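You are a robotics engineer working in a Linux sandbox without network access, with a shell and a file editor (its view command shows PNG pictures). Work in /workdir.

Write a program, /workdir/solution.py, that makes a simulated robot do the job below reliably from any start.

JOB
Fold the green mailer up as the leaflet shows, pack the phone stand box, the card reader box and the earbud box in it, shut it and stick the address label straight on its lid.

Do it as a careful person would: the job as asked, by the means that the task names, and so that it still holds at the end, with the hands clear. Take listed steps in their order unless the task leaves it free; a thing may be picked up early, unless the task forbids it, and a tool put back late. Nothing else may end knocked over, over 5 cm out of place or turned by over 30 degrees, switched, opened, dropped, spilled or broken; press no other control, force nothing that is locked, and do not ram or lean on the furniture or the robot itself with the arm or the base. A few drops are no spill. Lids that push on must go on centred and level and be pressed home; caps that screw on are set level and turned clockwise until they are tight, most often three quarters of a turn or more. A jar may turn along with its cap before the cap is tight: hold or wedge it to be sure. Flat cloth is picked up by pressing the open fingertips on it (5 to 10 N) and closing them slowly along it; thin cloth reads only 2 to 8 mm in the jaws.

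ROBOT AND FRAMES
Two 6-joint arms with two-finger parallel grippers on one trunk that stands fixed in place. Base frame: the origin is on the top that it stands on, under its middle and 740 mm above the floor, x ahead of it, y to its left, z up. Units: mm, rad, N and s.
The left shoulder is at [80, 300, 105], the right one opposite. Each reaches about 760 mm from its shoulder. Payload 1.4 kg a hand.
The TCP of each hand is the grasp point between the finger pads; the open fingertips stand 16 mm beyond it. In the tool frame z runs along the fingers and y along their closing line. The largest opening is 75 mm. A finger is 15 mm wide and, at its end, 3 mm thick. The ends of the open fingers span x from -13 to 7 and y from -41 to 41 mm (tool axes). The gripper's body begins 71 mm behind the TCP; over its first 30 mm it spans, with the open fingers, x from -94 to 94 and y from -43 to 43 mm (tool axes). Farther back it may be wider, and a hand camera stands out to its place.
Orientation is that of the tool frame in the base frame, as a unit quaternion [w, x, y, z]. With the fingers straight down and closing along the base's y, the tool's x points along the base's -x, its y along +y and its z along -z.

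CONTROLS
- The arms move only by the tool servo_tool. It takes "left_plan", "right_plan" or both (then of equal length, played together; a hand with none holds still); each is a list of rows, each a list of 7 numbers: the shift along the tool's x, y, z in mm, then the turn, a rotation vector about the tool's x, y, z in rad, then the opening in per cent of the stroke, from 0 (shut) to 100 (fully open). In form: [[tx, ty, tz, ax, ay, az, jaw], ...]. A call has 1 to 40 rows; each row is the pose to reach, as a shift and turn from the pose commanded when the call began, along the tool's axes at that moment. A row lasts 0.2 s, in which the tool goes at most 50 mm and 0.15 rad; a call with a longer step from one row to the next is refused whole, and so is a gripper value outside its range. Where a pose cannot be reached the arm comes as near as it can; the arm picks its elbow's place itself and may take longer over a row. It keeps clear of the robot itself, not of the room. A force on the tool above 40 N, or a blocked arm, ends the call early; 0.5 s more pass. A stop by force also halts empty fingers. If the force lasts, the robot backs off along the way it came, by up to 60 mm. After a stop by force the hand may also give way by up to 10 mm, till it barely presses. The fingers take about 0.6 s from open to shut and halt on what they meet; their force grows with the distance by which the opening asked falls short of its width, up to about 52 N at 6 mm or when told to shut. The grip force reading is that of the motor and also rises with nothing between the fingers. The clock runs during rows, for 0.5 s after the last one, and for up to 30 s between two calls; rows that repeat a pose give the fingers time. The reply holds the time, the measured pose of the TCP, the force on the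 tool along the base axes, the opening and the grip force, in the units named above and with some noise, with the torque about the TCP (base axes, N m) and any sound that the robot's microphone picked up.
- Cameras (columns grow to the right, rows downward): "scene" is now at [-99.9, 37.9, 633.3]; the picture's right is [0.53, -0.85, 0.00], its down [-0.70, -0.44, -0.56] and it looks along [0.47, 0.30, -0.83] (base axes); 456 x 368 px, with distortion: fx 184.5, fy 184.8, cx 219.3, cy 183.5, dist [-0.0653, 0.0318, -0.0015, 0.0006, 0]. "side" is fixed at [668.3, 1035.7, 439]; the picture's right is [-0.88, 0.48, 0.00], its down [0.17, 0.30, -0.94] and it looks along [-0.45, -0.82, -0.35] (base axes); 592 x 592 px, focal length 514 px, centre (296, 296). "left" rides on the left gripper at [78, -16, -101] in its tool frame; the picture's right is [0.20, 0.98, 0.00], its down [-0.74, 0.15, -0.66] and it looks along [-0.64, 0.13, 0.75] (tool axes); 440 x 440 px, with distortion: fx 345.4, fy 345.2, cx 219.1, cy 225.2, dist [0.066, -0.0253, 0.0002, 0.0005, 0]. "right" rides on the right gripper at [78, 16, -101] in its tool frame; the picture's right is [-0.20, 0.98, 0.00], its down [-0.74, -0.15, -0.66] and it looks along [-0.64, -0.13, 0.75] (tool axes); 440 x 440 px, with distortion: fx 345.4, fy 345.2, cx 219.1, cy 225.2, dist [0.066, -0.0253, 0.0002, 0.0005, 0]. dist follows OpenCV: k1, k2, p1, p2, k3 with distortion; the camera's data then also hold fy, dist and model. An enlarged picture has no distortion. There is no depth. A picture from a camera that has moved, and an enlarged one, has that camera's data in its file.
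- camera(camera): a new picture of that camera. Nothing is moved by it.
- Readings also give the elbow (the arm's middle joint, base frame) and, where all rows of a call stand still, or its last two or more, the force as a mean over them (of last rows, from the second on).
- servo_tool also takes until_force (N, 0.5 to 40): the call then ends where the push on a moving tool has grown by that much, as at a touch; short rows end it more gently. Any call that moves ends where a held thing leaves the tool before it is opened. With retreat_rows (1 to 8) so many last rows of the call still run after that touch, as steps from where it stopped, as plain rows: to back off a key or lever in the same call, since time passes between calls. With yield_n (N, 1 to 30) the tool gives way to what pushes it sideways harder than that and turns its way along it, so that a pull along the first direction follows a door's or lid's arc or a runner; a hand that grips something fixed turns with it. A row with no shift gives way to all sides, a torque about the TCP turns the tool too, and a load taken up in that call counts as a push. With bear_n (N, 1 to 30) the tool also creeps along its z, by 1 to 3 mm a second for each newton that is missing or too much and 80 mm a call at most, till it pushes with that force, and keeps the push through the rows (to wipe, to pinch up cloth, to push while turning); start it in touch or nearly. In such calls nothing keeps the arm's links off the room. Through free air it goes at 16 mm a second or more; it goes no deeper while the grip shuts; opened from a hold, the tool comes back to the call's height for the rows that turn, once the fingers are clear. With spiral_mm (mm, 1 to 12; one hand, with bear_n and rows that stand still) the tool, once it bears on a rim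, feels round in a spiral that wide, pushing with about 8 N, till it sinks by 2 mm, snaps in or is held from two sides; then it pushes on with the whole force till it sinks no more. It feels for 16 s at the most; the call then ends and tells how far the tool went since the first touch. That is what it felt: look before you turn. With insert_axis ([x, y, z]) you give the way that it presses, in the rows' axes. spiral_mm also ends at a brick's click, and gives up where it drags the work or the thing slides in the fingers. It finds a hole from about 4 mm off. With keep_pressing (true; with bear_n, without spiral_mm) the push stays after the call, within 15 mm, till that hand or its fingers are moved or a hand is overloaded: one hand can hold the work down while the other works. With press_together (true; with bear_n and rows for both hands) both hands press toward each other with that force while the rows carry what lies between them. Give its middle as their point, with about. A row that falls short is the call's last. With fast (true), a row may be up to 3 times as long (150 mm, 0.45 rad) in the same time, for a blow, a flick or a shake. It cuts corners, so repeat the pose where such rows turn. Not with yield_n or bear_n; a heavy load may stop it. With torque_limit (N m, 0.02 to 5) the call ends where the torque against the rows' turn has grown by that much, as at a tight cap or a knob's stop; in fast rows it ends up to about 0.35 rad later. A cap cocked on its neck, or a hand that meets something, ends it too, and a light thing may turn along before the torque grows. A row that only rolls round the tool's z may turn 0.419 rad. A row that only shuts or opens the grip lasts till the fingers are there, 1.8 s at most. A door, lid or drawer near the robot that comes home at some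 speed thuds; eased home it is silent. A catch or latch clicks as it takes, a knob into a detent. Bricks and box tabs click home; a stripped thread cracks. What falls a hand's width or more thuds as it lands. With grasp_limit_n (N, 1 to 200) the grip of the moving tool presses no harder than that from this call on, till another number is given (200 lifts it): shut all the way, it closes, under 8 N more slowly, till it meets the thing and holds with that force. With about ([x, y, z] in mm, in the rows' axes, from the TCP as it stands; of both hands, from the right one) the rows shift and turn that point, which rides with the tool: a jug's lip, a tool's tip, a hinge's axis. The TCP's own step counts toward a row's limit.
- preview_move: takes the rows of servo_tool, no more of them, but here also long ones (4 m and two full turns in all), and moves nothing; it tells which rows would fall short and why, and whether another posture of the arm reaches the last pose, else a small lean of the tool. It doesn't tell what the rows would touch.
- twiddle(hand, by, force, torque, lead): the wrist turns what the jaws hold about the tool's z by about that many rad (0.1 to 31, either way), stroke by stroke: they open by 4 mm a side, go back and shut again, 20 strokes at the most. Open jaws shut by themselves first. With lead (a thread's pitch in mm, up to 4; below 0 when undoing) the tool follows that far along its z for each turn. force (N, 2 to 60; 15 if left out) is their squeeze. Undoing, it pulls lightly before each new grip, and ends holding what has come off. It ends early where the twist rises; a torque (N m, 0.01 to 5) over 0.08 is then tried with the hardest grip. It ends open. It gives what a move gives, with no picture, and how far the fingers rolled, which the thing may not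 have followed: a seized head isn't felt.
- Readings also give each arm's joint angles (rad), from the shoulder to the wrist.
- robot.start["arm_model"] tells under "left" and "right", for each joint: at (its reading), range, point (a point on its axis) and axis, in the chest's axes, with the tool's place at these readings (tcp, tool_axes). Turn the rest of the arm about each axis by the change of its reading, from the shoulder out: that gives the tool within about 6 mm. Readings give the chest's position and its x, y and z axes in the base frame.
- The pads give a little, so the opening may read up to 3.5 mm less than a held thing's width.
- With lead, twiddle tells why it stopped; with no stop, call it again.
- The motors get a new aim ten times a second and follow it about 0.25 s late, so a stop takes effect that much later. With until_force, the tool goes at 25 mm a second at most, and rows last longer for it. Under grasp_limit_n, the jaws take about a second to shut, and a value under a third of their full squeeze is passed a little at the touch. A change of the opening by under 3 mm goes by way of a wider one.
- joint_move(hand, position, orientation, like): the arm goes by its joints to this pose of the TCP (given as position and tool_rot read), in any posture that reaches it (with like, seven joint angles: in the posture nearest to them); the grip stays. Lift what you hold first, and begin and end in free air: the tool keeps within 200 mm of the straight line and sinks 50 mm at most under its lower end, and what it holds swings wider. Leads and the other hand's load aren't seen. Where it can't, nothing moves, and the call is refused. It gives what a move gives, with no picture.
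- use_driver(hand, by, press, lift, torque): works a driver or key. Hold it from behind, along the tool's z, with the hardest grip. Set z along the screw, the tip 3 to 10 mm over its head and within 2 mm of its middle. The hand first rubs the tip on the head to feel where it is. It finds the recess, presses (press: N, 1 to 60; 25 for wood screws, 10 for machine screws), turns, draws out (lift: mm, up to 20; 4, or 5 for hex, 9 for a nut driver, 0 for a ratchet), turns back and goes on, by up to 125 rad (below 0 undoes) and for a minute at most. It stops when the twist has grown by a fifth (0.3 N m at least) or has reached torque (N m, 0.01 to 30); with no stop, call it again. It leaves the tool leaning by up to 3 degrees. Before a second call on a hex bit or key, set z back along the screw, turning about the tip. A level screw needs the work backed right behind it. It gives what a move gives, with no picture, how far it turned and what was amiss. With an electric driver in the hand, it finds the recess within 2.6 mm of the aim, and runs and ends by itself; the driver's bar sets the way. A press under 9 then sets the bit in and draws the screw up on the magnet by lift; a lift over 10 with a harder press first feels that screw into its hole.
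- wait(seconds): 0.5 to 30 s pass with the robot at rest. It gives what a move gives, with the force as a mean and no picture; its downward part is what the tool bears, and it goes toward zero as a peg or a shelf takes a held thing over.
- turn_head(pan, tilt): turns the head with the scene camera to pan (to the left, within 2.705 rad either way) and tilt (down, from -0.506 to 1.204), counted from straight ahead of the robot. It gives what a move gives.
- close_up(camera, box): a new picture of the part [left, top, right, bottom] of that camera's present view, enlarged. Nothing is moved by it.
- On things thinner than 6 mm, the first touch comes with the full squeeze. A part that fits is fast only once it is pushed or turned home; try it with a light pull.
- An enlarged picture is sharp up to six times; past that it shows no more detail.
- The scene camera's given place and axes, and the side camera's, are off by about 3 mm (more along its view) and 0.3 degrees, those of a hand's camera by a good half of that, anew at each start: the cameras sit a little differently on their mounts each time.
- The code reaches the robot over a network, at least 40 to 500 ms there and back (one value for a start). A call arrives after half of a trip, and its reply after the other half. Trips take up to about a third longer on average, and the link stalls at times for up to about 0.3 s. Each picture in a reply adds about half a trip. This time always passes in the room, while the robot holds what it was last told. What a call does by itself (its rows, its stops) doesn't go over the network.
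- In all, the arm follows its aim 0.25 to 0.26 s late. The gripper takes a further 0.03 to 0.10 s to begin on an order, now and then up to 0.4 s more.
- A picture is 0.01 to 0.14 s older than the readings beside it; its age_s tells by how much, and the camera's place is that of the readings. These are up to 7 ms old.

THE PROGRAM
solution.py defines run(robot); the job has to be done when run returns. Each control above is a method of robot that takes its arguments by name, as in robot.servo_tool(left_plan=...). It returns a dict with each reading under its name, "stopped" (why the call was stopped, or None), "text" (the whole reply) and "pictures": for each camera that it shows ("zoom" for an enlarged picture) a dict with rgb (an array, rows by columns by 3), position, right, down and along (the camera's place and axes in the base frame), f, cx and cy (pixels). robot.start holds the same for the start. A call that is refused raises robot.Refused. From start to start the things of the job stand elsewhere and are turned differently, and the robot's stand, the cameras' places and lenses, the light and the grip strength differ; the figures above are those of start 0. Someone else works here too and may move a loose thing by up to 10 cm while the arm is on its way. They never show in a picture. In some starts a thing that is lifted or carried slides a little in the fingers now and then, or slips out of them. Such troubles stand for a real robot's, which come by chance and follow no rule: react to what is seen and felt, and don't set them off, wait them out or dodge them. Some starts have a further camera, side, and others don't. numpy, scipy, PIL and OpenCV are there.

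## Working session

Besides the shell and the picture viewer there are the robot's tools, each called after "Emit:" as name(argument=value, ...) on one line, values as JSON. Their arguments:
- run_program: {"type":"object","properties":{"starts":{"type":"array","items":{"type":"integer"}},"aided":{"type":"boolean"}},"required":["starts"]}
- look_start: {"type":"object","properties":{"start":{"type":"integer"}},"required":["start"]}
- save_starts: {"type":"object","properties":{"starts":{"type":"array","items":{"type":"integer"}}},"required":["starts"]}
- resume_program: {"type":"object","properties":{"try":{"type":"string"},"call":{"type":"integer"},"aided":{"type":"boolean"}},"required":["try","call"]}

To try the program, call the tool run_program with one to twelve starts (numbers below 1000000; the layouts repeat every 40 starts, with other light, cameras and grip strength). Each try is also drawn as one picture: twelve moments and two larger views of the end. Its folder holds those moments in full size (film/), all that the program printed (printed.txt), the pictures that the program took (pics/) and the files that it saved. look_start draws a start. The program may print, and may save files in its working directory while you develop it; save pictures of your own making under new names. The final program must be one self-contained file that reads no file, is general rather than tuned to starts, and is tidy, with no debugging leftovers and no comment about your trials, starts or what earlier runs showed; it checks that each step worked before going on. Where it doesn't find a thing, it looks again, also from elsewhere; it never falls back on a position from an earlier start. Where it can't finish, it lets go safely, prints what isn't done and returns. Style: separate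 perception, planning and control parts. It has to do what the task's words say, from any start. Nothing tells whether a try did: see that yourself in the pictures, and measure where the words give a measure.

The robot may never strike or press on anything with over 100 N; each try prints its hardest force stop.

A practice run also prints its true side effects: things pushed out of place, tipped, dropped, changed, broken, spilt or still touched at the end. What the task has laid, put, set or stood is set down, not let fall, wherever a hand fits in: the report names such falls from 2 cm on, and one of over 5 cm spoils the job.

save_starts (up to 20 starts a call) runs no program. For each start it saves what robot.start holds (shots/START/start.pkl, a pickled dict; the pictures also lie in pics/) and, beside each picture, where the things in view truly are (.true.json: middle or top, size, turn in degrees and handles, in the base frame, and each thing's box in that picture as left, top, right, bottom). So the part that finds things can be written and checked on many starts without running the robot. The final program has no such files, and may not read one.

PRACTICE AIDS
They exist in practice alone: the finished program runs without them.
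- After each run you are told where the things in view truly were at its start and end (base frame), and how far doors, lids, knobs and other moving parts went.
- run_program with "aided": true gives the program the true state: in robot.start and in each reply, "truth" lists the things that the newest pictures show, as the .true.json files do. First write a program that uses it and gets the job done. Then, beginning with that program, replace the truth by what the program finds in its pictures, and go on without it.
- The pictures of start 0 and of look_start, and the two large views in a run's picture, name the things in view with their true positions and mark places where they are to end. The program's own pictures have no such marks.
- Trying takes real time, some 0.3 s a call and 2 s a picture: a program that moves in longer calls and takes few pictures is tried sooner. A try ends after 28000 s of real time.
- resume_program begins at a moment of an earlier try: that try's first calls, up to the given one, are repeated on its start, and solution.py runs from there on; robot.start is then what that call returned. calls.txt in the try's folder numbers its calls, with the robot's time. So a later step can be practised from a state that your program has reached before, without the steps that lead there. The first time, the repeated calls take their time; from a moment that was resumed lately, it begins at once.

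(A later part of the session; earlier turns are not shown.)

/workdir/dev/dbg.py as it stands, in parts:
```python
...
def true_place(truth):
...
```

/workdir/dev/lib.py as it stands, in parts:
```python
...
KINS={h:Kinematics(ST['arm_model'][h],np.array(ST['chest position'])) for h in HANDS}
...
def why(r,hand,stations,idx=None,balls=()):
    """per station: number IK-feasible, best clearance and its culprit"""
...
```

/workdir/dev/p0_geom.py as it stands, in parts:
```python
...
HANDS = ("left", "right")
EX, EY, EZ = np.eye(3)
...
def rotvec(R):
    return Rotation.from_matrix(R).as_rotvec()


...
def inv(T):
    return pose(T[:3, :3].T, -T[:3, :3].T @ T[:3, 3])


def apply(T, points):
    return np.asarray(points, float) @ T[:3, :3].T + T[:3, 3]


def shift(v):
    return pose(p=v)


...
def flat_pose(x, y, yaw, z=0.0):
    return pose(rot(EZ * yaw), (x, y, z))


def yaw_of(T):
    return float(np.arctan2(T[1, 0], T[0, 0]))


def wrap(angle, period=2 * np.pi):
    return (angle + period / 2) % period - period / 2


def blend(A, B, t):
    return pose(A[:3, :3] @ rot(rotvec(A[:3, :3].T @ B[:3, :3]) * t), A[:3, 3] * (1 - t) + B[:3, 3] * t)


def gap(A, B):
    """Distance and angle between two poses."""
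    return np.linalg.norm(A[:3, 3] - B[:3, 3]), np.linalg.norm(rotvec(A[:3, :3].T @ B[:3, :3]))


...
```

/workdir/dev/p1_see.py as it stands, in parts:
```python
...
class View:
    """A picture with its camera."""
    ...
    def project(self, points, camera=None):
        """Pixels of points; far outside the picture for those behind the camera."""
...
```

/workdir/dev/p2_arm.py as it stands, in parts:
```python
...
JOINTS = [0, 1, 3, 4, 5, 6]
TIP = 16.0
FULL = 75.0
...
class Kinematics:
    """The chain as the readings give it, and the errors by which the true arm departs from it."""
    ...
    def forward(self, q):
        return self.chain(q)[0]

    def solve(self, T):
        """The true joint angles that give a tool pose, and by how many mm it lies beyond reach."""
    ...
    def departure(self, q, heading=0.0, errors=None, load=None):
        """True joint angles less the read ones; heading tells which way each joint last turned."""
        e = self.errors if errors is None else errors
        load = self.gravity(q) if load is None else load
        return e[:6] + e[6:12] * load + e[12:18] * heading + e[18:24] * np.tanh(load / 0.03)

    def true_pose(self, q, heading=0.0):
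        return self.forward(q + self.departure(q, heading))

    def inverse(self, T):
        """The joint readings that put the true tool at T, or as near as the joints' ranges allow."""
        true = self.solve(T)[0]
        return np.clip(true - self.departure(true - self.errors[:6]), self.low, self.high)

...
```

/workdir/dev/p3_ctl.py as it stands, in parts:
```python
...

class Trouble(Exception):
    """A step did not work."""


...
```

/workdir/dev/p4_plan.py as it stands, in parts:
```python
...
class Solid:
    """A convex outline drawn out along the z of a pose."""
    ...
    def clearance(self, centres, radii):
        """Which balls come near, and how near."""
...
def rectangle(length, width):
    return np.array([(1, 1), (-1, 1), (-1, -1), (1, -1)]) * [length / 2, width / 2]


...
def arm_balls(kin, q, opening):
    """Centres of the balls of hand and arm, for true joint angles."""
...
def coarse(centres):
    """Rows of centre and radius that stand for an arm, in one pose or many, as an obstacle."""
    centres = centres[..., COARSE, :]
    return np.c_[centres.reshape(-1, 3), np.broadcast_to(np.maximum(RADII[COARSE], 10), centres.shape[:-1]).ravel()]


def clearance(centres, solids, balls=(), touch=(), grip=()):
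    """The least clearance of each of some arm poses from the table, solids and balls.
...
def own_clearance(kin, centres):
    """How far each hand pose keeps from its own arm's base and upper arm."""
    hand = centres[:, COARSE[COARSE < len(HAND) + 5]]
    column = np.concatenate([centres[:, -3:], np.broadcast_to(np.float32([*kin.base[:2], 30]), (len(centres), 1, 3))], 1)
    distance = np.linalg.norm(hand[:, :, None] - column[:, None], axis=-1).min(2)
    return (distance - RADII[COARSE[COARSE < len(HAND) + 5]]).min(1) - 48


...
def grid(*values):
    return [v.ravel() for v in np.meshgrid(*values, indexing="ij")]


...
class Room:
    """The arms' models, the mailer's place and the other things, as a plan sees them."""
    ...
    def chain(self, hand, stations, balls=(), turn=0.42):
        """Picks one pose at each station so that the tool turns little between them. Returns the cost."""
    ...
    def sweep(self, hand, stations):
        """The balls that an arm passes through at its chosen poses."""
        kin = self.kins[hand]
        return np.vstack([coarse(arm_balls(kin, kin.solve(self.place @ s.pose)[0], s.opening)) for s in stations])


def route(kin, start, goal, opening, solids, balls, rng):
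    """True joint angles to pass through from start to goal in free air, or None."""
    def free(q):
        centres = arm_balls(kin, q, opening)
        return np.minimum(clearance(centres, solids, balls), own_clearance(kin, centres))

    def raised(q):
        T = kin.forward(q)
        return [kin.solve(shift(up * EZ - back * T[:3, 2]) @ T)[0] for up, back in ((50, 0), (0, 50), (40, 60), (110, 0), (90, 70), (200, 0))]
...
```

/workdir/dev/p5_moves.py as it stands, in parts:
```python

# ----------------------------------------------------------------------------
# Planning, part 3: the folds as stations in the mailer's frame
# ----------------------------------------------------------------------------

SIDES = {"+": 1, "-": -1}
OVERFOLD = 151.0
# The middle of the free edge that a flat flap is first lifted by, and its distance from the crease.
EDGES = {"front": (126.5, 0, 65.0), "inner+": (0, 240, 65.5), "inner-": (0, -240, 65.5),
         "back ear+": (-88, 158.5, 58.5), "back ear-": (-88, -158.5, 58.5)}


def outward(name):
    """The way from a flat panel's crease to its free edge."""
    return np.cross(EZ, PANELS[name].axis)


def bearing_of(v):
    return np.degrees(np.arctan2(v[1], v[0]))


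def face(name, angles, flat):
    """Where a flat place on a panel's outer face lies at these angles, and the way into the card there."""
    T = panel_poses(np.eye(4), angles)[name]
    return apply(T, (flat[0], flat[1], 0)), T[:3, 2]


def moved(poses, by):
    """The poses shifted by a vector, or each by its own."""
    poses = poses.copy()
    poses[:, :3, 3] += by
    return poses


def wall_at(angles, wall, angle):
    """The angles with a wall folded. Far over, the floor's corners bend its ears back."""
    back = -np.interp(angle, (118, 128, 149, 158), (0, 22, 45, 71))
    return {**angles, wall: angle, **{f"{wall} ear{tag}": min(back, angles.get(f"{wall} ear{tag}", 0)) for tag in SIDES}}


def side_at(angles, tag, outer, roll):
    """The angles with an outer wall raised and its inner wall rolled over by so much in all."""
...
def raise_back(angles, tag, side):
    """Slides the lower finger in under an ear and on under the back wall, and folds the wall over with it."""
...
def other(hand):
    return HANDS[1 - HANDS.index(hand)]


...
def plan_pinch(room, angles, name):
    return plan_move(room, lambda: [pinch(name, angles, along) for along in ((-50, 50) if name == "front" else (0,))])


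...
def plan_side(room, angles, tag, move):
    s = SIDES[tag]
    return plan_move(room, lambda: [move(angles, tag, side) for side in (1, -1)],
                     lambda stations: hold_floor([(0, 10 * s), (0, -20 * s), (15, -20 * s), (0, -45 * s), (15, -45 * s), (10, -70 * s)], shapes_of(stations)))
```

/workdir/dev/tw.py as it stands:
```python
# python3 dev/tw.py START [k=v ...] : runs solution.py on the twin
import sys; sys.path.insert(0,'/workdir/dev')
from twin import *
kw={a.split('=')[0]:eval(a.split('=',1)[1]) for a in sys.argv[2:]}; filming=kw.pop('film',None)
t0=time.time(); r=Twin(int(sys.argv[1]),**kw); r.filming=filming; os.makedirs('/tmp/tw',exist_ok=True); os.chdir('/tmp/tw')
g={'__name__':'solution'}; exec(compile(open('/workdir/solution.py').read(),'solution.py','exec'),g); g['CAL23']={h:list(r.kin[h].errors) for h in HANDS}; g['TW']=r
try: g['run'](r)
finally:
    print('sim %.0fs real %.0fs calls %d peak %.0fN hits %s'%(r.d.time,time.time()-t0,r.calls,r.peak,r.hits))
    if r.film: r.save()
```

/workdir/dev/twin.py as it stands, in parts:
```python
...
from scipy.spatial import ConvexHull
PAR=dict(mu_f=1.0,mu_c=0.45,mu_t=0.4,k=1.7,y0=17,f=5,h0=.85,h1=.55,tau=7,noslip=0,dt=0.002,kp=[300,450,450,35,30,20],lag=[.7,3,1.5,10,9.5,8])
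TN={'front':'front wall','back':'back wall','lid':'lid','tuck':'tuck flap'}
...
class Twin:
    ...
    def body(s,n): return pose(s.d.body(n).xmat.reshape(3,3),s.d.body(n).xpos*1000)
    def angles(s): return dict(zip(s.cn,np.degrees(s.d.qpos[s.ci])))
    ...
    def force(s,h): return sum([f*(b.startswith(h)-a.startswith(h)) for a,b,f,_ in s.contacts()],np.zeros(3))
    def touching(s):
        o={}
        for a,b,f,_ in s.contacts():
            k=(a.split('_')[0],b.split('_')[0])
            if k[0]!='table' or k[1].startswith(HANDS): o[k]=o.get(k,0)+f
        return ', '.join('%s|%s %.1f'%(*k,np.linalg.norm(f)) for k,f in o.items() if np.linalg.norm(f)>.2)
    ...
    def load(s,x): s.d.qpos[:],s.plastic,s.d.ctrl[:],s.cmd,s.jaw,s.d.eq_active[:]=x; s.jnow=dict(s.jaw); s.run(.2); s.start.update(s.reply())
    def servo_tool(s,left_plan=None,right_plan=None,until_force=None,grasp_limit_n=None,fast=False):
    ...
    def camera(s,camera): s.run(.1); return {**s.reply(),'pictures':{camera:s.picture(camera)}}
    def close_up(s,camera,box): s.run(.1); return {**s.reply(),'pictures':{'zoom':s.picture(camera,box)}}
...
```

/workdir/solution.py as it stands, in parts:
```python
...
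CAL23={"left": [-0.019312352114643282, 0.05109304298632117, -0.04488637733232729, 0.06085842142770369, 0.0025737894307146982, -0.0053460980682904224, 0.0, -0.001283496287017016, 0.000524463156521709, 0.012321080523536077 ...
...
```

View /workdir/start0/pics/000_scene.png

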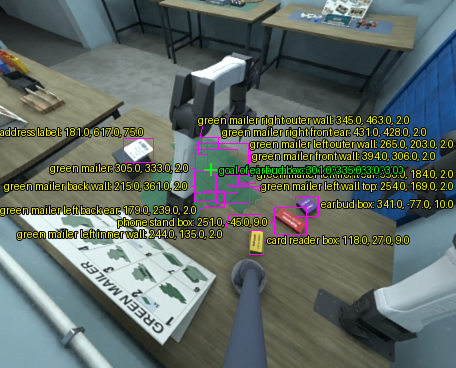

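View /workdir/start0/pics/000_side.png

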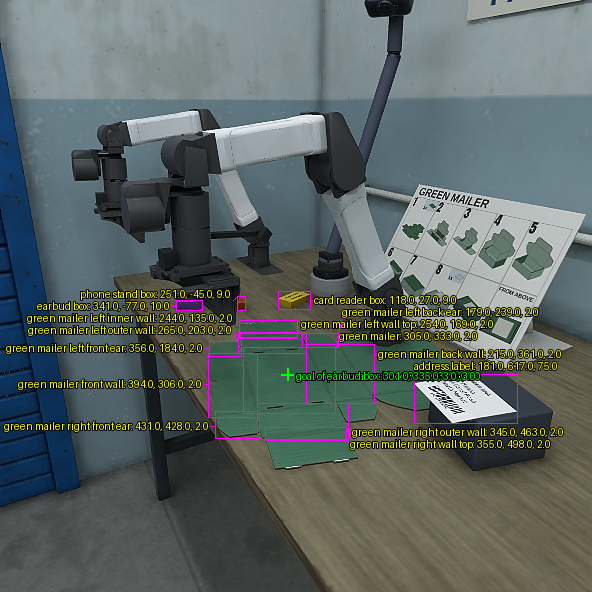

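```bash
cd /workdir/dev; export MALLOC_TRIM_THRESHOLD_=1000000000 MALLOC_MMAP_THRESHOLD_=1000000000; cat > t14.py <<'E'
from lib import *
for P in [(280,0,0),(259,95,-4),(330,0,0)]:
  r=Room(KINS,flat_pose(P[0],P[1],np.radians(P[2])),{})
  a={'back ear+':7,'back ear-':7}
  for tag,h in (('+','left'),('-','right')):
    for side in (1,-1):
        st=raise_back(a,tag,side); c=r.chain(h,st); print(P,tag,side,c,r.stuck if not np.isfinite(c) else ''); why(r,h,st)
E
python3 t14.py
```

```text
(280, 0, 0) + 1 inf 4
left  [0:17/3 own 11] [1:18/8 table 11] [2:17/8 table 6] [3:16/11 table 6] [4:16/3 table 6] [5:769/114 table 17] [6:766/55 back 12] [7:737/26 back 8] [8:720/18 wing+ 6] [9:711/70 back ear+ 11] [10:708/132 lid 12] [11:700/150 lid 13] [12:707/138 lid 13] [13:715/114 back 14]
(280, 0, 0) + -1 inf 1
left  [0:6/2 own 8] [1:8/4 back ear+ 9] [2:7/4 table 6] [3:6/4 table 6] [4:6/0 lid -16] [5:764/146 lid 14] [6:750/77 back 12] [7:737/41 back 8] [8:719/19 back 6] [9:689/20 back 10] [10:683/55 lid 12] [11:690/83 lid 14] [12:704/80 lid 14] [13:715/81 back 14]
(280, 0, 0) - 1 inf 1
right  [0:6/2 own 9] [1:8/4 back ear- 9] [2:7/4 table 6] [3:6/4 table 6] [4:6/0 lid -16] [5:764/146 lid 14] [6:750/77 back 12] [7:739/41 back 8] [8:717/19 back 6] [9:689/20 back 10] [10:682/55 lid 12] [11:689/82 lid 14] [12:704/80 lid 14] [13:714/81 back 14]
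(280, 0, 0) - -1 inf 4
right  [0:17/3 own 11] [1:18/8 table 11] [2:17/8 table 6] [3:16/11 table 6] [4:16/3 table 6] [5:767/113 table 17] [6:766/55 back 12] [7:737/26 back 8] [8:721/18 wing- 6] [9:710/69 back ear- 11] [10:705/130 lid 12] [11:700/150 lid 13] [12:708/138 lid 13] [13:712/114 back 14]
(259, 95, -4) + 1 inf 0
left  [0:10/0 own -30] [1:20/3 table 11] [2:22/5 table 6] [3:23/4 outer+ 5] [4:19/1 table 6] [5:1035/109 wing+ 11] [6:996/1 back ear+ 1] [7:949/23 wing+ 5] [8:880/11 back 2] [9:839/25 lid 6] [10:811/79 back 11] [11:801/112 lid 13] [12:793/103 lid 13] [13:797/96 back 14]
(259, 95, -4) + -1 inf 0
left  [0:noIK] [1:14/0 own -30] [2:18/0 own -21] [3:19/0 own -17] [4:11/0 back ear+ -12] [5:1036/125 wing+ 11] [6:994/0 wing+ -1] [7:944/40 back 7] [8:881/16 back ear+ 5] [9:833/11 back 10] [10:807/33 lid 12] [11:803/57 lid 14] [12:808/67 lid 14] [13:796/66 back 14]
(259, 95, -4) - 1 inf 4
right  [0:14/8 table 25] [1:9/3 back ear- 11] [2:9/3 table 6] [3:9/1 table 5] [4:20/0 back ear- -10] [5:724/125 lid 14] [6:701/74 back 12] [7:683/42 back 8] [8:677/24 back 6] [9:691/14 table 11] [10:686/52 lid 12] [11:690/85 lid 14] [12:698/81 lid 14] [13:694/72 back ear- 14]
(259, 95, -4) - -1 inf 9
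right  [0:19/19 table 25] [1:15/15 table 11] [2:15/12 table 6] [3:15/15 table 6] [4:24/4 table 6] [5:714/108 table 17] [6:702/70 back 12] [7:693/35 back 7] [8:680/17 back 4] [9:670/47 back 7] [10:673/108 lid 12] [11:678/133 lid 13] [12:689/126 lid 13] [13:695/107 back 14]
(330, 0, 0) + 1 inf 4
left  [0:18/17 table 25] [1:15/15 table 11] [2:15/15 table 6] [3:16/16 table 6] [4:16/0 back ear+ -1] [5:749/105 lid 16] [6:729/41 back 10] [7:706/21 back ear+ 6] [8:689/24 back 8] [9:677/72 back 12] [10:678/135 back 12] [11:689/150 lid 13] [12:692/130 lid 13] [13:696/105 back 14]
(330, 0, 0) + -1 inf 2
left  [0:6/4 table 25] [1:2/2 table 6] [2:3/2 table 6] [3:2/2 table 6] [4:5/0 lid -15] [5:732/137 lid 14] [6:718/66 back ear+ 10] [7:693/31 back 7] [8:692/10 back ear+ 5] [9:688/20 table 11] [10:672/59 lid 12] [11:676/82 lid 14] [12:687/82 lid 13] [13:698/80 back 14]
(330, 0, 0) - 1 inf 2
right  [0:6/4 table 25] [1:2/2 table 7] [2:3/2 table 6] [3:2/2 table 6] [4:5/0 lid -15] [5:732/137 lid 14] [6:719/66 back ear- 10] [7:692/31 back 7] [8:691/10 back ear- 5] [9:689/20 table 11] [10:672/59 lid 12] [11:676/83 lid 14] [12:687/82 lid 13] [13:700/80 back 14]
(330, 0, 0) - -1 inf 4
right  [0:18/17 table 25] [1:15/15 table 11] [2:16/16 table 6] [3:16/16 table 6] [4:17/0 back ear- -1] [5:750/105 lid 16] [6:729/41 back 10] [7:706/21 back ear- 6] [8:690/24 back 8] [9:678/72 back 12] [10:679/135 back 12] [11:689/150 lid 13] [12:692/130 lid 13] [13:695/105 back 14]
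```

```bash
cd /workdir; ls runs | tail -32 | tr '\n' ' '; ls runs/023_start23 | head -30 | tr '\n' ' '; for r in 023 024; do f=$(ls runs/${r}_start23/*.py 2>/dev/null); echo $f; [ -n "$f" ] && sed -n '/^def run/,$p' $f; cat runs/${r}_start23/printed.txt | cut -c1-150 | head -40; done
```

```text
004_start0 005_start0 006_start0 007_start23 008_start23 009_start23 010_start23 011_start23 012_start23 013_start23 014_start23 015_start23 016_start23 017_start23 018_start23 019_start0 019_start23 020_start23 021_start23 022_start23 023_start23 024_start23 025_start23 026_start23 027_start23 028_start23 029_start23 030_start23 calls.txt film film.png pics printed.txt s01_.png s02_.png solution.py runs/023_start23/solution.py
def run(robot):
    c=X(robot,CAL23,23); c.snap([350,90,0],60,save=False); M=c.M(); Xa,Ya,Za=M[:3,:3].T
    p=lambda *a: apply(M,a)
    c.go(left=shift(Za*40)@c['left'].aim,right=shift(Za*60-Ya*60)@c['right'].aim)
    Rl=axes(-Za-0.5*Ya+0.2*Xa,x=-Xa)
    c.go(left=(placed(Rl,p(-25,70,70)),0)); c.go(left=placed(Rl,p(-25,70,10)),hold=1); c.go(left=placed(Rl,p(-25,70,-5)),v=4); c.st('held','left'); M=c.M()
    R=axes(-Za-0.6*Xa+0.6*Ya,x=-Xa+Za); e=(7,0,16)
    q,miss=c['right'].kin.inverse(placed(R,p(130,-50,8),e),c['right'].q); print(q,miss)
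    c.go(right=[(placed(R,p(100,-50,90),e),0),placed(R,p(150,-50,60),e)])
    def at(a,r=52):
        a=np.radians(a); return placed(R,p(61.5+r*np.cos(a)+1.5*np.sin(a),-50,max(10,1.5+r*np.sin(a)-1.5*np.cos(a))),e)
    for amax,hold in [(55,0),(70,0),(90,0),(90,15),(110,0),(130,0),(150,0),(175,0),(175,15)]:
        a0=c.tr['front wall']['now']; M=c.M()
        T0=at(a0-10,80); c.go(right=[shift(Za*40)@T0,T0],hold=1)
        c.go(right=at(a0-10,57),v=4,hold=1)
        if amax<60: c.st('in','right',e); c.snap(p(100,-50,20),80)
        pts=[at(a) for a in np.linspace(a0,amax,9)]
        c.go(right=pts,v=8,hold=2)
        if hold: c.take(robot.wait(seconds=hold))
        c.st(amax,'right',e)
        if c.tr['front wall']['now']<amax-25: break
        back=[at(a) for a in np.linspace(amax,max(a0,amax*0.4),6)]
        c.go(right=back+[shift(Xa*50)@back[-1]],v=15); c.st('  rel'); c.take(robot.wait(seconds=10)); print('  10s',c.ang())
    c.snap(p(60,0,30),140)
held [-26.7  67.2   5. ] F[-0. 10. 22.] w0.0 g42 M[246, 87, 2] y87 t0 
[0.47 1.12 0.8  1.46 0.87 0.75] 0.0208945937563446
in [127.8 -52.6   6.9] F[10.  1.  0.] w0.1 g40 M[246, 86, 2] y87 t0 fw=15
55 [108.3 -52.   31.4] F[14. -2. -2.] w0.1 g41 M[244, 84, 2] y86 t0 fw=37
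  rel M[244, 84, 2] y86 t0 fw=17
  10s fw=17
70 [ 97.2 -51.9  37.8] F[11. -3.  1.] w0.1 g40 M[242, 82, 2] y85 t0 fw=50
  rel M[242, 82, 2] y85 t0 fw=23
  10s fw=23
90 [ 80.6 -47.9  42.9] F[ 4. -5. -3.] w0.1 g40 M[238, 80, 2] y82 t0 fw=65
  rel M[237, 79, 2] y82 t0 fw=32
  10s fw=32
90 [ 81.6 -45.7  43.3] F[ 2. -4. -2.] w0.1 g41 M[231, 77, 2] y79 t0 fw=64
runs/024_start23/solution.py
def run(robot):
    c=X(robot,CAL23,23); c.snap([350,90,0],60,save=False); M=c.M(); Xa,Ya,Za=M[:3,:3].T
    p=lambda *a: apply(M,a)
    c.go(right=shift(Xa*50)@c['right'].aim); c.st('rel after 15s hold')
    c.go(left=shift(Za*40)@c['left'].aim); M=c.M(); Xa,Ya,Za=M[:3,:3].T
    Rl=axes(-Za-0.3*Ya+0.25*Xa,x=-Xa)
    c.go(left=(placed(Rl,p(-40,40,50)),70)); c.go(left=placed(Rl,p(-40,40,25)),hold=1); c.go(left=placed(Rl,p(-40,40,2)),v=4); c.st('held','left'); M=c.M()
    R=axes(-Za-0.5*Xa+0.4*Ya,x=-Xa+Za); e=(7,0,16); Y=-20
    def at(a,r=55):
        a=np.radians(a); return placed(R,p(61.5+r*np.cos(a)+1.5*np.sin(a),Y,max(8,1.5+r*np.sin(a)-1.5*np.cos(a))),e)
    for amax,hold in [(90,0),(110,0),(130,0),(130,15),(150,0),(175,0),(175,15)]:
        a0=c.tr['front wall']['now']; M=c.M()
        T0=at(a0-25); c.go(right=[shift(Xa*30)@T0,T0],hold=1)
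        off=np.zeros(3); a=a0-25
        for b in list(np.arange(a0,amax,25))+[amax]*3:
            c.go(right=[shift(off)@at(x) for x in np.linspace(a,b,4)[1:]],v=10); a=b; M=c.M()
            off=np.clip(off+0.7*(at(b)[:3,3]-c['right'].pose[:3,3]),-30,30)
        if hold: c.take(robot.wait(seconds=hold))
        c.st((amax,off),'right',e)
        if c.tr['front wall']['now']<amax-25: break
        back=[at(a) for a in np.linspace(amax,amax*0.4,6)]
        c.go(right=back+[shift(Xa*30)@back[-1]],v=15); c.st('  rel'); c.take(robot.wait(seconds=10)); print('  10s',c.ang())
    c.snap(p(60,0,30),140)
rel after 15s hold M[231, 78, 2] y79 t0 fw=35
STOP stopped in row 3 (left hand): the force on the tool passed its limit at 58 N (the readings are from after the stop); the commanded pose is now th
held [-44.8  56.   15.4] F[-1.  2. 18.] w69.6 g0 M[232, 79, 2] y79 t0 fw=35
(90, array([ 5.46, -3.26, -7.96])) [ 60.5 -21.9  57.8] F[-7. -2.  0.] w0.1 g41 M[213, 74, 2] y69 t0 fw=35 row=1 rbe=1 rlw=1
```

```bash
cd /workdir/dev; python3 - <<'E'
s=open('p3_ctl.py').read()
a=s.index('class Trouble'); 
new='''

# ----------------------------------------------------------------------------
# Control, part 1: moving the arms
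# ----------------------------------------------------------------------------

LAG = np.array([0.7, 3.0, 1.5, 10, 9.5, 8]) * 1e-3  # by how much friction keeps each turning joint behind its aim
STIFFNESS = np.array([250, 450, 450, 25, 25, 20.0])  # N m for each rad that a joint is held off its aim
NO_FORCE = np.zeros(3)


class Trouble(Exception):
    """A step did not work."""


def read_pose(reply, hand):
    w, x, y, z = reply[hand + "_tool_rot"]
    return pose(Rotation.from_quat([x, y, z, w]).as_matrix(), reply[hand + "_position"])


class Goal:
    """A true tool pose, a jaw opening, and the force that a spot of the tool is to exert there. None keeps what was."""

    def __init__(self, pose=None, opening=None, force=NO_FORCE, spot=(0, 0, TIP)):
        self.pose, self.opening, self.force, self.spot = pose, opening, force, spot


class Arm:
    """What is known of one arm: its readings, and the aim that it was last given."""

    def __init__(self, hand, start):
        self.hand = hand
        self.kin = Kinematics(start["arm_model"][hand], np.array(start["chest position"]))
        self.heading = np.zeros(6)
        self.q = self.kin.rest.copy()
        self.read(start)
        self.aim_here()
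        self.jaw = min(self.opening, FULL)
        self.mount = inv(self.read_pose) @ View(start["pictures"][hand]).pose

    def read(self, reply):
        q = np.array(reply[self.hand + "_joint angles"])[JOINTS]
        self.heading = np.clip(self.heading + (q - self.q) / 0.004, -1, 1)
        self.q, self.read_pose = q, read_pose(reply, self.hand)
        self.opening = reply[self.hand + "_gripper_width"]
        self.grip = reply[self.hand + "_finger_force"]
        self.force = np.array(reply[self.hand + "_force"])

    def aim_here(self):
        self.q_aim, self.sent = self.q.copy(), self.read_pose
        self.trim, self.drive, self.give = np.zeros((3, 6))

    @property
    def true_q(self):
        return self.q + self.kin.departure(self.q, self.heading)

    @property
    def pose(self):
        """Where the tool truly is."""
        return self.kin.forward(self.true_q)

    @property
    def aim(self):
        return self.kin.true_pose(self.q_aim)

    @property
    def tip(self):
        return apply(self.pose, (0, 0, TIP))

    def levers(self, q, spot):
        """How a spot of the tool moves with each joint, mm for each rad."""
        T, places, turns = self.kin.chain(q)
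        return np.cross(turns, apply(T, spot) - places)

    def yielding(self, q, force, spot):
        """How far the soft joints give when a spot of the tool exerts a force."""
        return self.levers(q, spot) @ force / 1000 / STIFFNESS

    def softness(self, spot):
        """The matrix that turns a force at a spot of the tool into the mm that it gives."""
        levers = self.levers(self.q, spot)
        return levers.T @ (levers / STIFFNESS[:, None]) / 1000


class Arms:
    """Moves both arms along paths of true tool poses."""

    def __init__(self, robot):
        self.robot = robot
        self.arm = {hand: Arm(hand, robot.start) for hand in HANDS}
        self.reply = robot.start

    def __getitem__(self, hand):
        return self.arm[hand]

    def take(self, reply):
        self.reply = reply
        if "left_position" in reply:
            for arm in self.arm.values():
                arm.read(reply)
        return reply

    def wait(self, seconds):
        self.take(self.robot.wait(seconds=seconds))

    def move(self, paths, step=30.0, turn=0.12, hold=0, **options):
        """Runs paths {hand: [Goal, ...]} side by side in straight pieces. Returns None, or why the move ended early."""
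        stops = {}
        for hand, path in paths.items():
            arm = self.arm[hand]
            stops[hand] = [(arm.aim, arm.give, arm.jaw)]
            for goal in path:
                T, _, jaw = stops[hand][-1]
                T = T if goal.pose is None else goal.pose
                give = arm.yielding(arm.kin.inverse(T), goal.force, goal.spot)
                stops[hand].append((T, give, jaw if goal.opening is None else goal.opening))
        rows = {hand: [] for hand in paths}
        for i in range(1, max(len(s) for s in stops.values())):
            ends = {hand: (s[min(i, len(s)) - 1], s[min(i, len(s) - 1)]) for hand, s in stops.items()}
            gaps = [gap(a[0], b[0]) for a, b in ends.values()]
            count = max(1, *(int(np.ceil(max(d / step, a / turn) - 1e-3)) for d, a in gaps))
            for hand, (a, b) in ends.items():
                for t in np.arange(1, count + 1) / count:
                    q = self.arm[hand].kin.inverse(blend(a[0], b[0], t))
                    rows[hand].append((q, a[1] + (b[1] - a[1]) * t, a[2] + (b[2] - a[2]) * t))
        return self.play({hand: r + r[-1:] * hold for hand, r in rows.items()}, **options)

    def play(self, rows, **options):
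        """Runs rows {hand: [(joint readings, the joints' give, opening), ...]} of equal length."""
        rows = self.within_limits(rows, 2.8 if options.get("fast") else 1)
        for first in range(0, len(next(iter(rows.values()))), 40):
            plans, last = {}, {}
            for hand, all_rows in rows.items():
                arm, plans[hand + "_plan"] = self.arm[hand], []
                for q, give, jaw in all_rows[first:first + 40]:
                    arm.drive = np.clip(arm.drive + (q - arm.q_aim) / 0.003, -1, 1)
                    arm.trim = arm.trim * np.exp(-np.abs(q - arm.q_aim).max())
                    arm.q_aim, arm.give, arm.jaw = q, give, jaw
                    T = arm.kin.forward(np.clip(q + give + arm.trim + LAG * arm.drive, arm.kin.low, arm.kin.high))
                    D = inv(arm.sent) @ T
                    plans[hand + "_plan"].append([*map(float, D[:3, 3]), *map(float, rotvec(D[:3, :3])),
                                                  float(np.clip(100 * jaw / FULL, 0, 100))])
                    last[hand] = T
            reply = self.take(self.robot.servo_tool(**plans, **options))
            short = [line for line in reply["text"].splitlines() if "out of reach" in line or "short by" in line]
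            for hand in rows:
                arm = self.arm[hand]
                arm.sent = last[hand]
                if reply["stopped"] or any(line.startswith(hand) for line in short):
                    arm.aim_here()
            if reply["stopped"] or short:
                return reply["stopped"] or short[0]
        return None

    def within_limits(self, rows, pace):
        """The same rows, with more put in wherever a step would be too long."""
        def fill(a, b):
            share = 0
            for hand in rows:
                ends = np.array([a[hand][0] + a[hand][1], b[hand][0] + b[hand][1]])
                distance, angle = gap(*self.arm[hand].kin.forward(ends))
                share = max(share, distance / 38 / pace, angle / 0.105 / pace, np.abs(ends[0] - ends[1]).max() / 0.2 / pace)
            if share <= 1:
                return [b]
            count = int(np.ceil(share))
            parts = [{h: tuple(u + (v - u) * i / count for u, v in zip(a[h], b[h])) for h in rows} for i in range(count + 1)]
            return [row for pair in zip(parts, parts[1:]) for row in fill(*pair)]

        done = [{hand: (self.arm[hand].q_aim, self.arm[hand].give, self.arm[hand].jaw) for hand in rows}]
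        for row in zip(*rows.values()):
            done += fill(done[-1], dict(zip(rows, row)))
        return {hand: [row[hand] for row in done[1:]] for hand in rows}

    def settle(self, hands, tries=3, tolerance=0.8):
        """Trims the aims in free air until the tools stand where they are wanted."""
        for _ in range(tries):
            off = [self.arm[h] for h in hands if np.linalg.norm(self.arm[h].tip - apply(self.arm[h].aim, (0, 0, TIP))) > tolerance]
            if not off:
                break
            for arm in off:
                arm.trim = np.clip(arm.trim + 0.7 * (arm.q_aim - arm.q), -0.03, 0.03)
            self.play({arm.hand: [(arm.q_aim, arm.give, arm.jaw)] * 2 for arm in off})
'''
open('p3_ctl.py','w').write(new)
E
cat > p6_work.py <<'E'


# ----------------------------------------------------------------------------
# Control, part 2: carrying out plans
# ----------------------------------------------------------------------------

HOLD_FORCE = 20.0


class Hands:
    """Takes the hands through free air and along the stations of a plan."""

    def __init__(self, arms):
        self.arms = arms
        self.room = Room({hand: arms[hand].kin for hand in HANDS}, np.eye(4), {})
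        self.angles = {}
        self.rng = np.random.default_rng(0)
        self.holder = None

    def balls(self, hand):
        arm = self.arms[hand]
        return coarse(arm_balls(arm.kin, arm.true_q, arm.opening))

    def check(self, why):
        if why:
            raise Trouble(why)

    def travel(self, hand, q, opening):
        """Goes through free air to true joint angles."""
        arm = self.arms[hand]
        way = route(arm.kin, arm.true_q, q, (arm.opening, opening), self.room.solids(self.angles), [self.balls(other(hand))], self.rng)
        if way is None:
            raise Trouble(f"no free way for the {hand} hand")
        rows = [(stop - arm.kin.departure(stop - arm.kin.errors[:6]), np.zeros(6), jaw) for stop, jaw in way]
        self.check(self.arms.play({hand: rows}, grasp_limit_n=200))

    def reach(self, hand, station):
        self.travel(hand, self.arms[hand].kin.solve(self.room.place @ station.pose)[0], station.opening)

    def make_way(self, hand, balls):
        """Takes a hand clear of some balls, if it is not."""
        arm = self.arms[hand]
        kin, solids = arm.kin, self.room.solids(self.angles)
        if clearance(arm_balls(kin, arm.true_q[None], arm.opening), {}, balls, ("table",))[0] > 20:
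            return
        q = np.column_stack([*grid(np.linspace(-1.6, 0.6, 12), (-0.2, 0.1, 0.4), (0.9, 1.3), (0.6, 1.1), [np.pi / 2], [0.0])])
        free = clearance(arm_balls(kin, q, arm.opening), solids, [*balls, self.balls(other(hand))])
        self.travel(hand, q[np.argmin(np.abs(q - arm.true_q) @ [3, 1, 1, 1, 1, 1] - free)], arm.jaw)

    def goal(self, station, force=NO_FORCE):
        return Goal(self.room.place @ station.pose, station.opening, force, station.spot)

    def hold(self, hand, stations):
        """Presses the mailer down."""
        self.reach(hand, stations[-1])
        self.arms.settle([hand], tries=1, tolerance=2)
        down = self.goal(stations[0])
        self.check(self.arms.move({hand: [down] + [Goal(force=-EZ * HOLD_FORCE * t) for t in (0.3, 0.7, 1)]}, step=7))
        self.holder = hand

    def let_go(self):
        hand, self.holder = self.holder, None
        if hand:
            self.arms.move({hand: [Goal(force=-EZ * HOLD_FORCE / 3), Goal(shift(14 * EZ) @ self.arms[hand].aim)]})

    def step(self, hand, goals, **options):
        """Moves the working hand; the holding hand leans against its push."""
        paths = {hand: goals}
        if self.holder:
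            paths[self.holder] = [Goal(force=-EZ * HOLD_FORCE - 0.7 * goal.force * [1, 1, 0]) for goal in goals]
        self.check(self.arms.move(paths, **options))

    def follow(self, hand, stations, effort=0.0):
        """Goes along stations, pushing as hard as it takes where they say so. Returns that force and what it lacks, mm."""
        arm, lag = self.arms[hand], 0.0
        for station in stations:
            if station.push is None:
                effort = 0.0
                self.step(hand, [self.goal(station)], step=12 if station.touch and station.tag != "near" else 25)
                if station.tag == "near":
                    self.arms.settle([hand])
                self.trace(hand, station, effort, 0)
                continue
            push = self.room.place[:3, :3] @ station.push
            for _ in range(4 if station is stations[-1] else 2):
                goal = self.goal(station, effort * push)
                self.step(hand, [goal], step=10)
                lag = (apply(goal.pose, station.spot) - apply(arm.pose, station.spot)) @ push
                self.trace(hand, station, effort, lag)
                if abs(lag) > 1:
                    effort = np.clip(effort + 0.9 * lag / max(push @ arm.softness(station.spot) @ push, 0.8), 0, 18)
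                if abs(lag) < (1.5 if station is stations[-1] else 6):
                    break
        return effort, lag

    def trace(self, hand, station, effort, lag):
        pass

    def prepare(self, plan):
        """Brings the hands to the start of a plan, the holder pressing."""
        self.make_way(plan.hand, [self.room.sweep(other(plan.hand), plan.holder)] if plan.holder else [])
        if plan.holder:
            self.hold(other(plan.hand), plan.holder)
        else:
            self.make_way(other(plan.hand), [self.room.sweep(plan.hand, plan.stations)])
        self.reach(plan.hand, plan.stations[0])

    def pinch(self, plan):
        hand, arms = plan.hand, self.arms
        self.prepare(plan)
        above, near, down, *lift = plan.stations
        self.follow(hand, [near])
        press = -9 * EZ
        self.step(hand, [self.goal(down), self.goal(down, press)], step=6)
        self.trace(hand, down, 0, 0)
        self.step(hand, [Goal(opening=0, force=press)], hold=5, grasp_limit_n=12)
        self.trace(hand, down, 0, 0)
        for station in lift:
            self.step(hand, [Goal(self.room.place @ station.pose, None, press, station.spot)], turn=0.06)
            self.trace(hand, station, 0, 0)
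        self.step(hand, [Goal(opening=FULL, force=press), Goal(shift(40 * EZ) @ arms[hand].aim)], grasp_limit_n=200)

    def fold(self, plan, seconds, name, rest):
        """Pushes a panel along a plan, holds it there for a while, and eases it back to where it rests."""
        self.prepare(plan)
        effort, lag = self.follow(plan.hand, plan.stations[1:])
        if seconds:
            self.arms.wait(seconds)
        self.trace(plan.hand, plan.stations[-1], effort, lag)
        pushes = [s for s in plan.stations if s.push is not None][::-1]
        last = next((s for s in pushes if s.angles[name] < rest - 5), pushes[-1])
        back = pushes[1:pushes.index(last) + 1]
        R = self.room.place[:3, :3]
        goals = [self.goal(s, R @ s.push * effort * 0.7 * max(0, s.angles[name] - rest) / (pushes[0].angles[name] - rest)) for s in back]
        self.step(plan.hand, goals + [Goal(shift(-8 * R @ last.push) @ self.room.place @ last.pose)], step=14)
        self.let_go()
E
python3 - <<'E'
s=open('/workdir/dev/p4_plan.py').read()
a=s.index('def route(')
s=s[:a]+'''def route(kin, start, goal, openings, solids, balls, rng):
    """True joint angles and jaw openings to pass through from start to goal in free air, or None."""
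    swings = np.array([450, 450, 400, 300, 220, 130])

    def free(q, opening):
        centres = arm_balls(kin, q, opening)
        return np.minimum(clearance(centres, solids, balls), own_clearance(kin, centres))

    def raised(q):
        T = kin.forward(q)
        moves = ((30, 0), (0, 30), (60, 0), (0, 60), (40, 60), (110, 0), (90, 70), (200, 0))
        return [kin.solve(shift(up * EZ - back * T[:3, 2]) @ T)[0] for up, back in moves]

    def clear(j, i):
        q = np.linspace(nodes[i], nodes[j], 2 + int(np.abs(nodes[i] - nodes[j]) @ swings / 22))
        wanted = np.full(len(q), 14.0)
        for end in (0, 1):
            wanted = np.minimum(wanted, at_ends[end] - 1.5 + np.abs(q - nodes[end]) @ swings / 25)
        return all((free(q, opening) >= wanted).all() for opening in {jaw(i), jaw(j)})

    def jaw(node):
        return openings[0] if node == 0 or 2 <= node < 10 else openings[1]

    nodes = np.array([start, goal])
    at_ends, verdicts = [free(nodes[[end]], openings[end])[0] for end in (0, 1)], {}
    for extra in (0, 25, 80, 150):
        if extra:
            more = start + (goal - start) * rng.random((extra, 1)) + rng.normal(0, 1, (extra, 6)) * [.35, .35, .35, .5, .5, .6] - [0, .3, .1, 0, 0, 0]
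            more = np.vstack([raised(start), raised(goal), more]) if extra == 25 else more
            more = np.clip(more, kin.low + 0.06, kin.high - 0.06)
            more[:, 4] = np.clip(more[:, 4], 0.25, np.pi - 0.25)
            nodes = np.vstack([nodes, more[(free(more, openings[1]) > 14) | (np.arange(len(more)) < 16 * (extra == 25))]])
        length = np.linalg.norm((nodes[:, None] - nodes) * [2, 2, 2, 1, 1, 0.7], axis=2) + 0.15
        for _ in range(80):
            for (i, j), good in verdicts.items():
                if not good:
                    length[i, j] = length[j, i] = np.inf
            before = dijkstra(length, indices=0, return_predecessors=True)[1]
            if before[1] < 0:
                break
            way = [1]
            while way[-1]:
                way.append(before[way[-1]])
            for edge in zip(way, way[1:]):
                if edge not in verdicts:
                    verdicts[edge] = clear(*edge)
                if not verdicts[edge]:
                    break
            else:
                return [(nodes[node], jaw(node)) for node in way[-2::-1]]
    return None
'''
open('/workdir/dev/p4_plan.py','w').write(s)
E
cat > x.py <<'E'

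# ---- dev experiment helper (aided)
TN={'front':'front wall','back':'back wall','lid':'lid','tuck':'tuck flap'}
for t_,s_ in (('+','right'),('-','left')):
    for a_,b_ in (('front ear','front ear'),('back ear','back ear'),('outer','outer wall'),('top','wall top'),('inner','inner wall'),('wing','lid wing')): TN[a_+t_]=s_+' '+b_
SIZES={'phone stand box':(100,45,17),'card reader box':(70,40,17),'earbud box':(55,55,20),'label feeder':(120,118,75)}
class XA(Arms):
    def take(s,r):
        Arms.take(s,r); s.truth=r.get('truth') or []
        for t in s.truth: s.tr[t['name'].replace('green mailer ','')]=t
        s.last=[t['name'].replace('green mailer ','') for t in s.truth]
        if 'heard' in r.get('text','') or 'sound' in r.get('text','').lower(): print('  SOUND',[l for l in r['text'].splitlines() if 'heard' in l or 'sound' in l.lower()])
        return r
class X(Hands):
    def __init__(s,robot,cal,start,verbose=True):
        st=pickle.load(open('/workdir/shots/%d/start.pkl'%start,'rb')); r0=robot.start; s.robot=robot; s.verbose=verbose
        resumed='left' not in (r0.get('pictures') or {}) or 'arm_model' not in r0
        if resumed: robot.start=st
        A=XA(robot); A.tr={}; robot.start=r0
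        for f in glob.glob(f'/workdir/shots/{start%40}/pics/*.true.json'):
            for t in json.load(open(f))['things']:
                if t['name'] in SIZES and 'TW' not in globals(): A.tr[t['name']]=t
        A.take(robot.wait(seconds=0.5) if resumed else r0); s.side=View(st['pictures']['side'])
        for h in HANDS: A[h].aim_here(); A[h].jaw=min(75,A[h].opening); A[h].kin.errors=np.array(cal[h])
        Hands.__init__(s,A); s.n=0; s.room.place=None
    def obs(s,say=''):
        """truth -> room; looks with the side camera at the mailer"""
        A=s.arms
        if 'TW' in globals():
            B=TW.body('floor'); s.room.place=flat_pose(*B[:2,3],yaw_of(B))
        else:
            P=np.array([*A.tr['green mailer']['centre'][:2],20]) if 'green mailer' in A.tr else np.array([259,95,20])
            if s.room.place is not None:
                for d in ((-200,0,60),(0,200,0),(0,-200,0)): s.snap(apply(s.room.place,d),50,save=False) if say=='all' else None
            s.snap(P,150,tag=say); s.room.place=true_place(A.truth)
        s.angles={n:A.tr[t]['now'] for n,t in TN.items() if t in A.tr and abs(A.tr[t]['now'])>0.5}
        s.room.things={n:Solid(flat_pose(*A.tr[n]['centre'][:2],np.radians(A.tr[n]['yaw'])),rectangle(*z[:2]),0,z[2]) for n,z in SIZES.items() if n in A.tr}
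        M=s.room.place; print('OBS',say,'t=%.0f'%A.reply.get('time_s',0),np.round(M[:2,3],1),'%.1f'%np.degrees(yaw_of(M)),s.ang(s.angles))
    def ang(s,a): return ' '.join('%s=%.0f'%(k.replace('ront ear','e').replace('ack ear','e'),v) for k,v in a.items() if abs(v)>1.5)
    def snap(s,P,half=100,cam='side',tag='',save=True):
        if 'TW' in globals(): return
        c=s.side if cam=='side' else View(s.cam(cam,save=False)); uv=c.project(np.array(P,float)); k=c.f[0]*half/apply(inv(c.pose),P)[2]
        r=s.arms.take(s.robot.close_up(camera=cam,box=[int(uv[0]-k),int(uv[1]-k),int(uv[0]+k),int(uv[1]+k)]))
        if save: s.save(r['pictures']['zoom'],tag)
        return r['pictures']['zoom']
    def cam(s,cam,tag='',save=True):
        p=s.arms.take(s.robot.camera(camera=cam))['pictures'][cam]
        if save: s.save(p,tag)
        return p
    def save(s,p,tag):
        s.n+=1; cv2.imwrite('s%02d_%s.png'%(s.n,tag.replace(' ','_')),(255*(p['rgb'][:,:,::-1]/255.)**0.7).astype(np.uint8))
    def trace(s,h,st,effort,lag):
        if not s.verbose: return
        A=s.arms; a=A[h]; B=inv(s.room.place); now={n:A.tr[t]['now'] for n,t in TN.items() if t in A.last and (abs(A.tr[t]['now']-s.angles.get(n,0))>2.5 or st.angles.get(n,0)!=s.angles.get(n,0))}
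        m=A.tr['green mailer']; err=apply(B@a.pose,st.spot)-apply(st.pose,st.spot)
        print(' ',st.tag or '',np.round(apply(B@a.pose,st.spot)).astype(int),'e',np.round(err).astype(int),'f%.1f'%effort,'w%.0f'%a.opening,'M%s y%.0f t%.0f'%(np.round(apply(B,m['centre'])[:2]).astype(int),wrap(m['yaw']-np.degrees(yaw_of(s.room.place)),90),m.get('tilt',0)),s.ang(now),TW.touching() if s.verbose==2 else '')
    def say(s,plan):
        if plan is None: raise Trouble('no plan')
        f=lambda T:'b%.0f d%.0f'%(bearing_of(T[:3,2]),np.degrees(np.arcsin(-T[2,2])))
        print('PLAN',plan.hand,'%.1f'%plan.cost,f(plan.stations[0].pose),'->',f(plan.stations[-1].pose),'hold '+str(np.round(apply(plan.holder[0].pose,(0,0,TIP))[:2]))+f(plan.holder[0].pose) if plan.holder else ''); return plan
E
cat > b.sh <<'E'
cd /workdir; (cat dev/p0_geom.py dev/p1_see.py dev/p2_arm.py dev/p4_plan.py dev/p5_moves.py dev/p3_ctl.py dev/p6_work.py dev/dbg.py dev/x.py; echo "CAL23=$(cat dev/cal23.json)"; cat dev/e.py) > solution.py; python3 -m py_compile solution.py
E
cat > e.py <<'E'
def run(robot):
    c=X(robot,CAL23,23); c.obs()
    for t in '+':
        c.pinch(c.say(plan_pinch(c.room,c.angles,'inner'+t))); c.obs()
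        c.fold(c.say(plan_side(c.room,c.angles,t,curl_side)),8,'outer'+t,46); c.obs()
        p=c.say(plan_side(c.room,c.angles,t,roll_side)); c.prepare(p); c.follow(p.hand,p.stations[1:]); c.let_go(); c.obs()
E
sed -i 's/kp=\[300,450,450,35,30,20\]/kp=[250,450,450,25,25,20]/' twin.py
sh b.sh; cd ..; export MALLOC_TRIM_THRESHOLD_=1000000000 MALLOC_MMAP_THRESHOLD_=1000000000; python3 dev/tw.py 23 film='(10,25,220)' 2>&1 | tail -60
```

```text
OBS  t=0 [259.  95.] -4.0 
PLAN left 0.1 b0 d90 -> b90 d73 
  near [  1 207  14] e [0 0 0] f0.0 w75 M[0 0] y0 t0  
  down [  1 207   2] e [0 0 0] f0.0 w75 M[0 0] y-0 t0  
  down [  1 208   2] e [0 1 0] f0.0 w66 M[0 2] y0 t0  
  lift [  2 209   7] e [1 5 1] f0.0 w61 M[-1  1] y-0 t0 inner+=8 
  lift [  2 208  11] e [1 4 1] f0.0 w58 M[-1 -1] y-0 t0 inner+=13 
  lift [  2 207  15] e [1 4 1] f0.0 w57 M[-1 -1] y-0 t0 top+=3 inner+=17 
OBS  t=11 [256.3  88.3] -4.8 
sim 11s real 3s calls 8 peak 16N hits {}
Traceback (most recent call last):
  File "/workdir/dev/tw.py", line 7, in <module>
    try: g['run'](r)
         ~~~~~~~~^^^
  File "solution.py", line 1391, in run
    c.fold(c.say(plan_side(c.room,c.angles,t,curl_side)),8,'outer'+t,46); c.obs()
           ~~~~~^^^^^^^^^^^^^^^^^^^^^^^^^^^^^^^^^^^^^^^^
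  File "solution.py", line 1383, in say
    if plan is None: raise Trouble('no plan')
                     ^^^^^^^^^^^^^^^^^^^^^^^^
solution.Trouble: no plan
```

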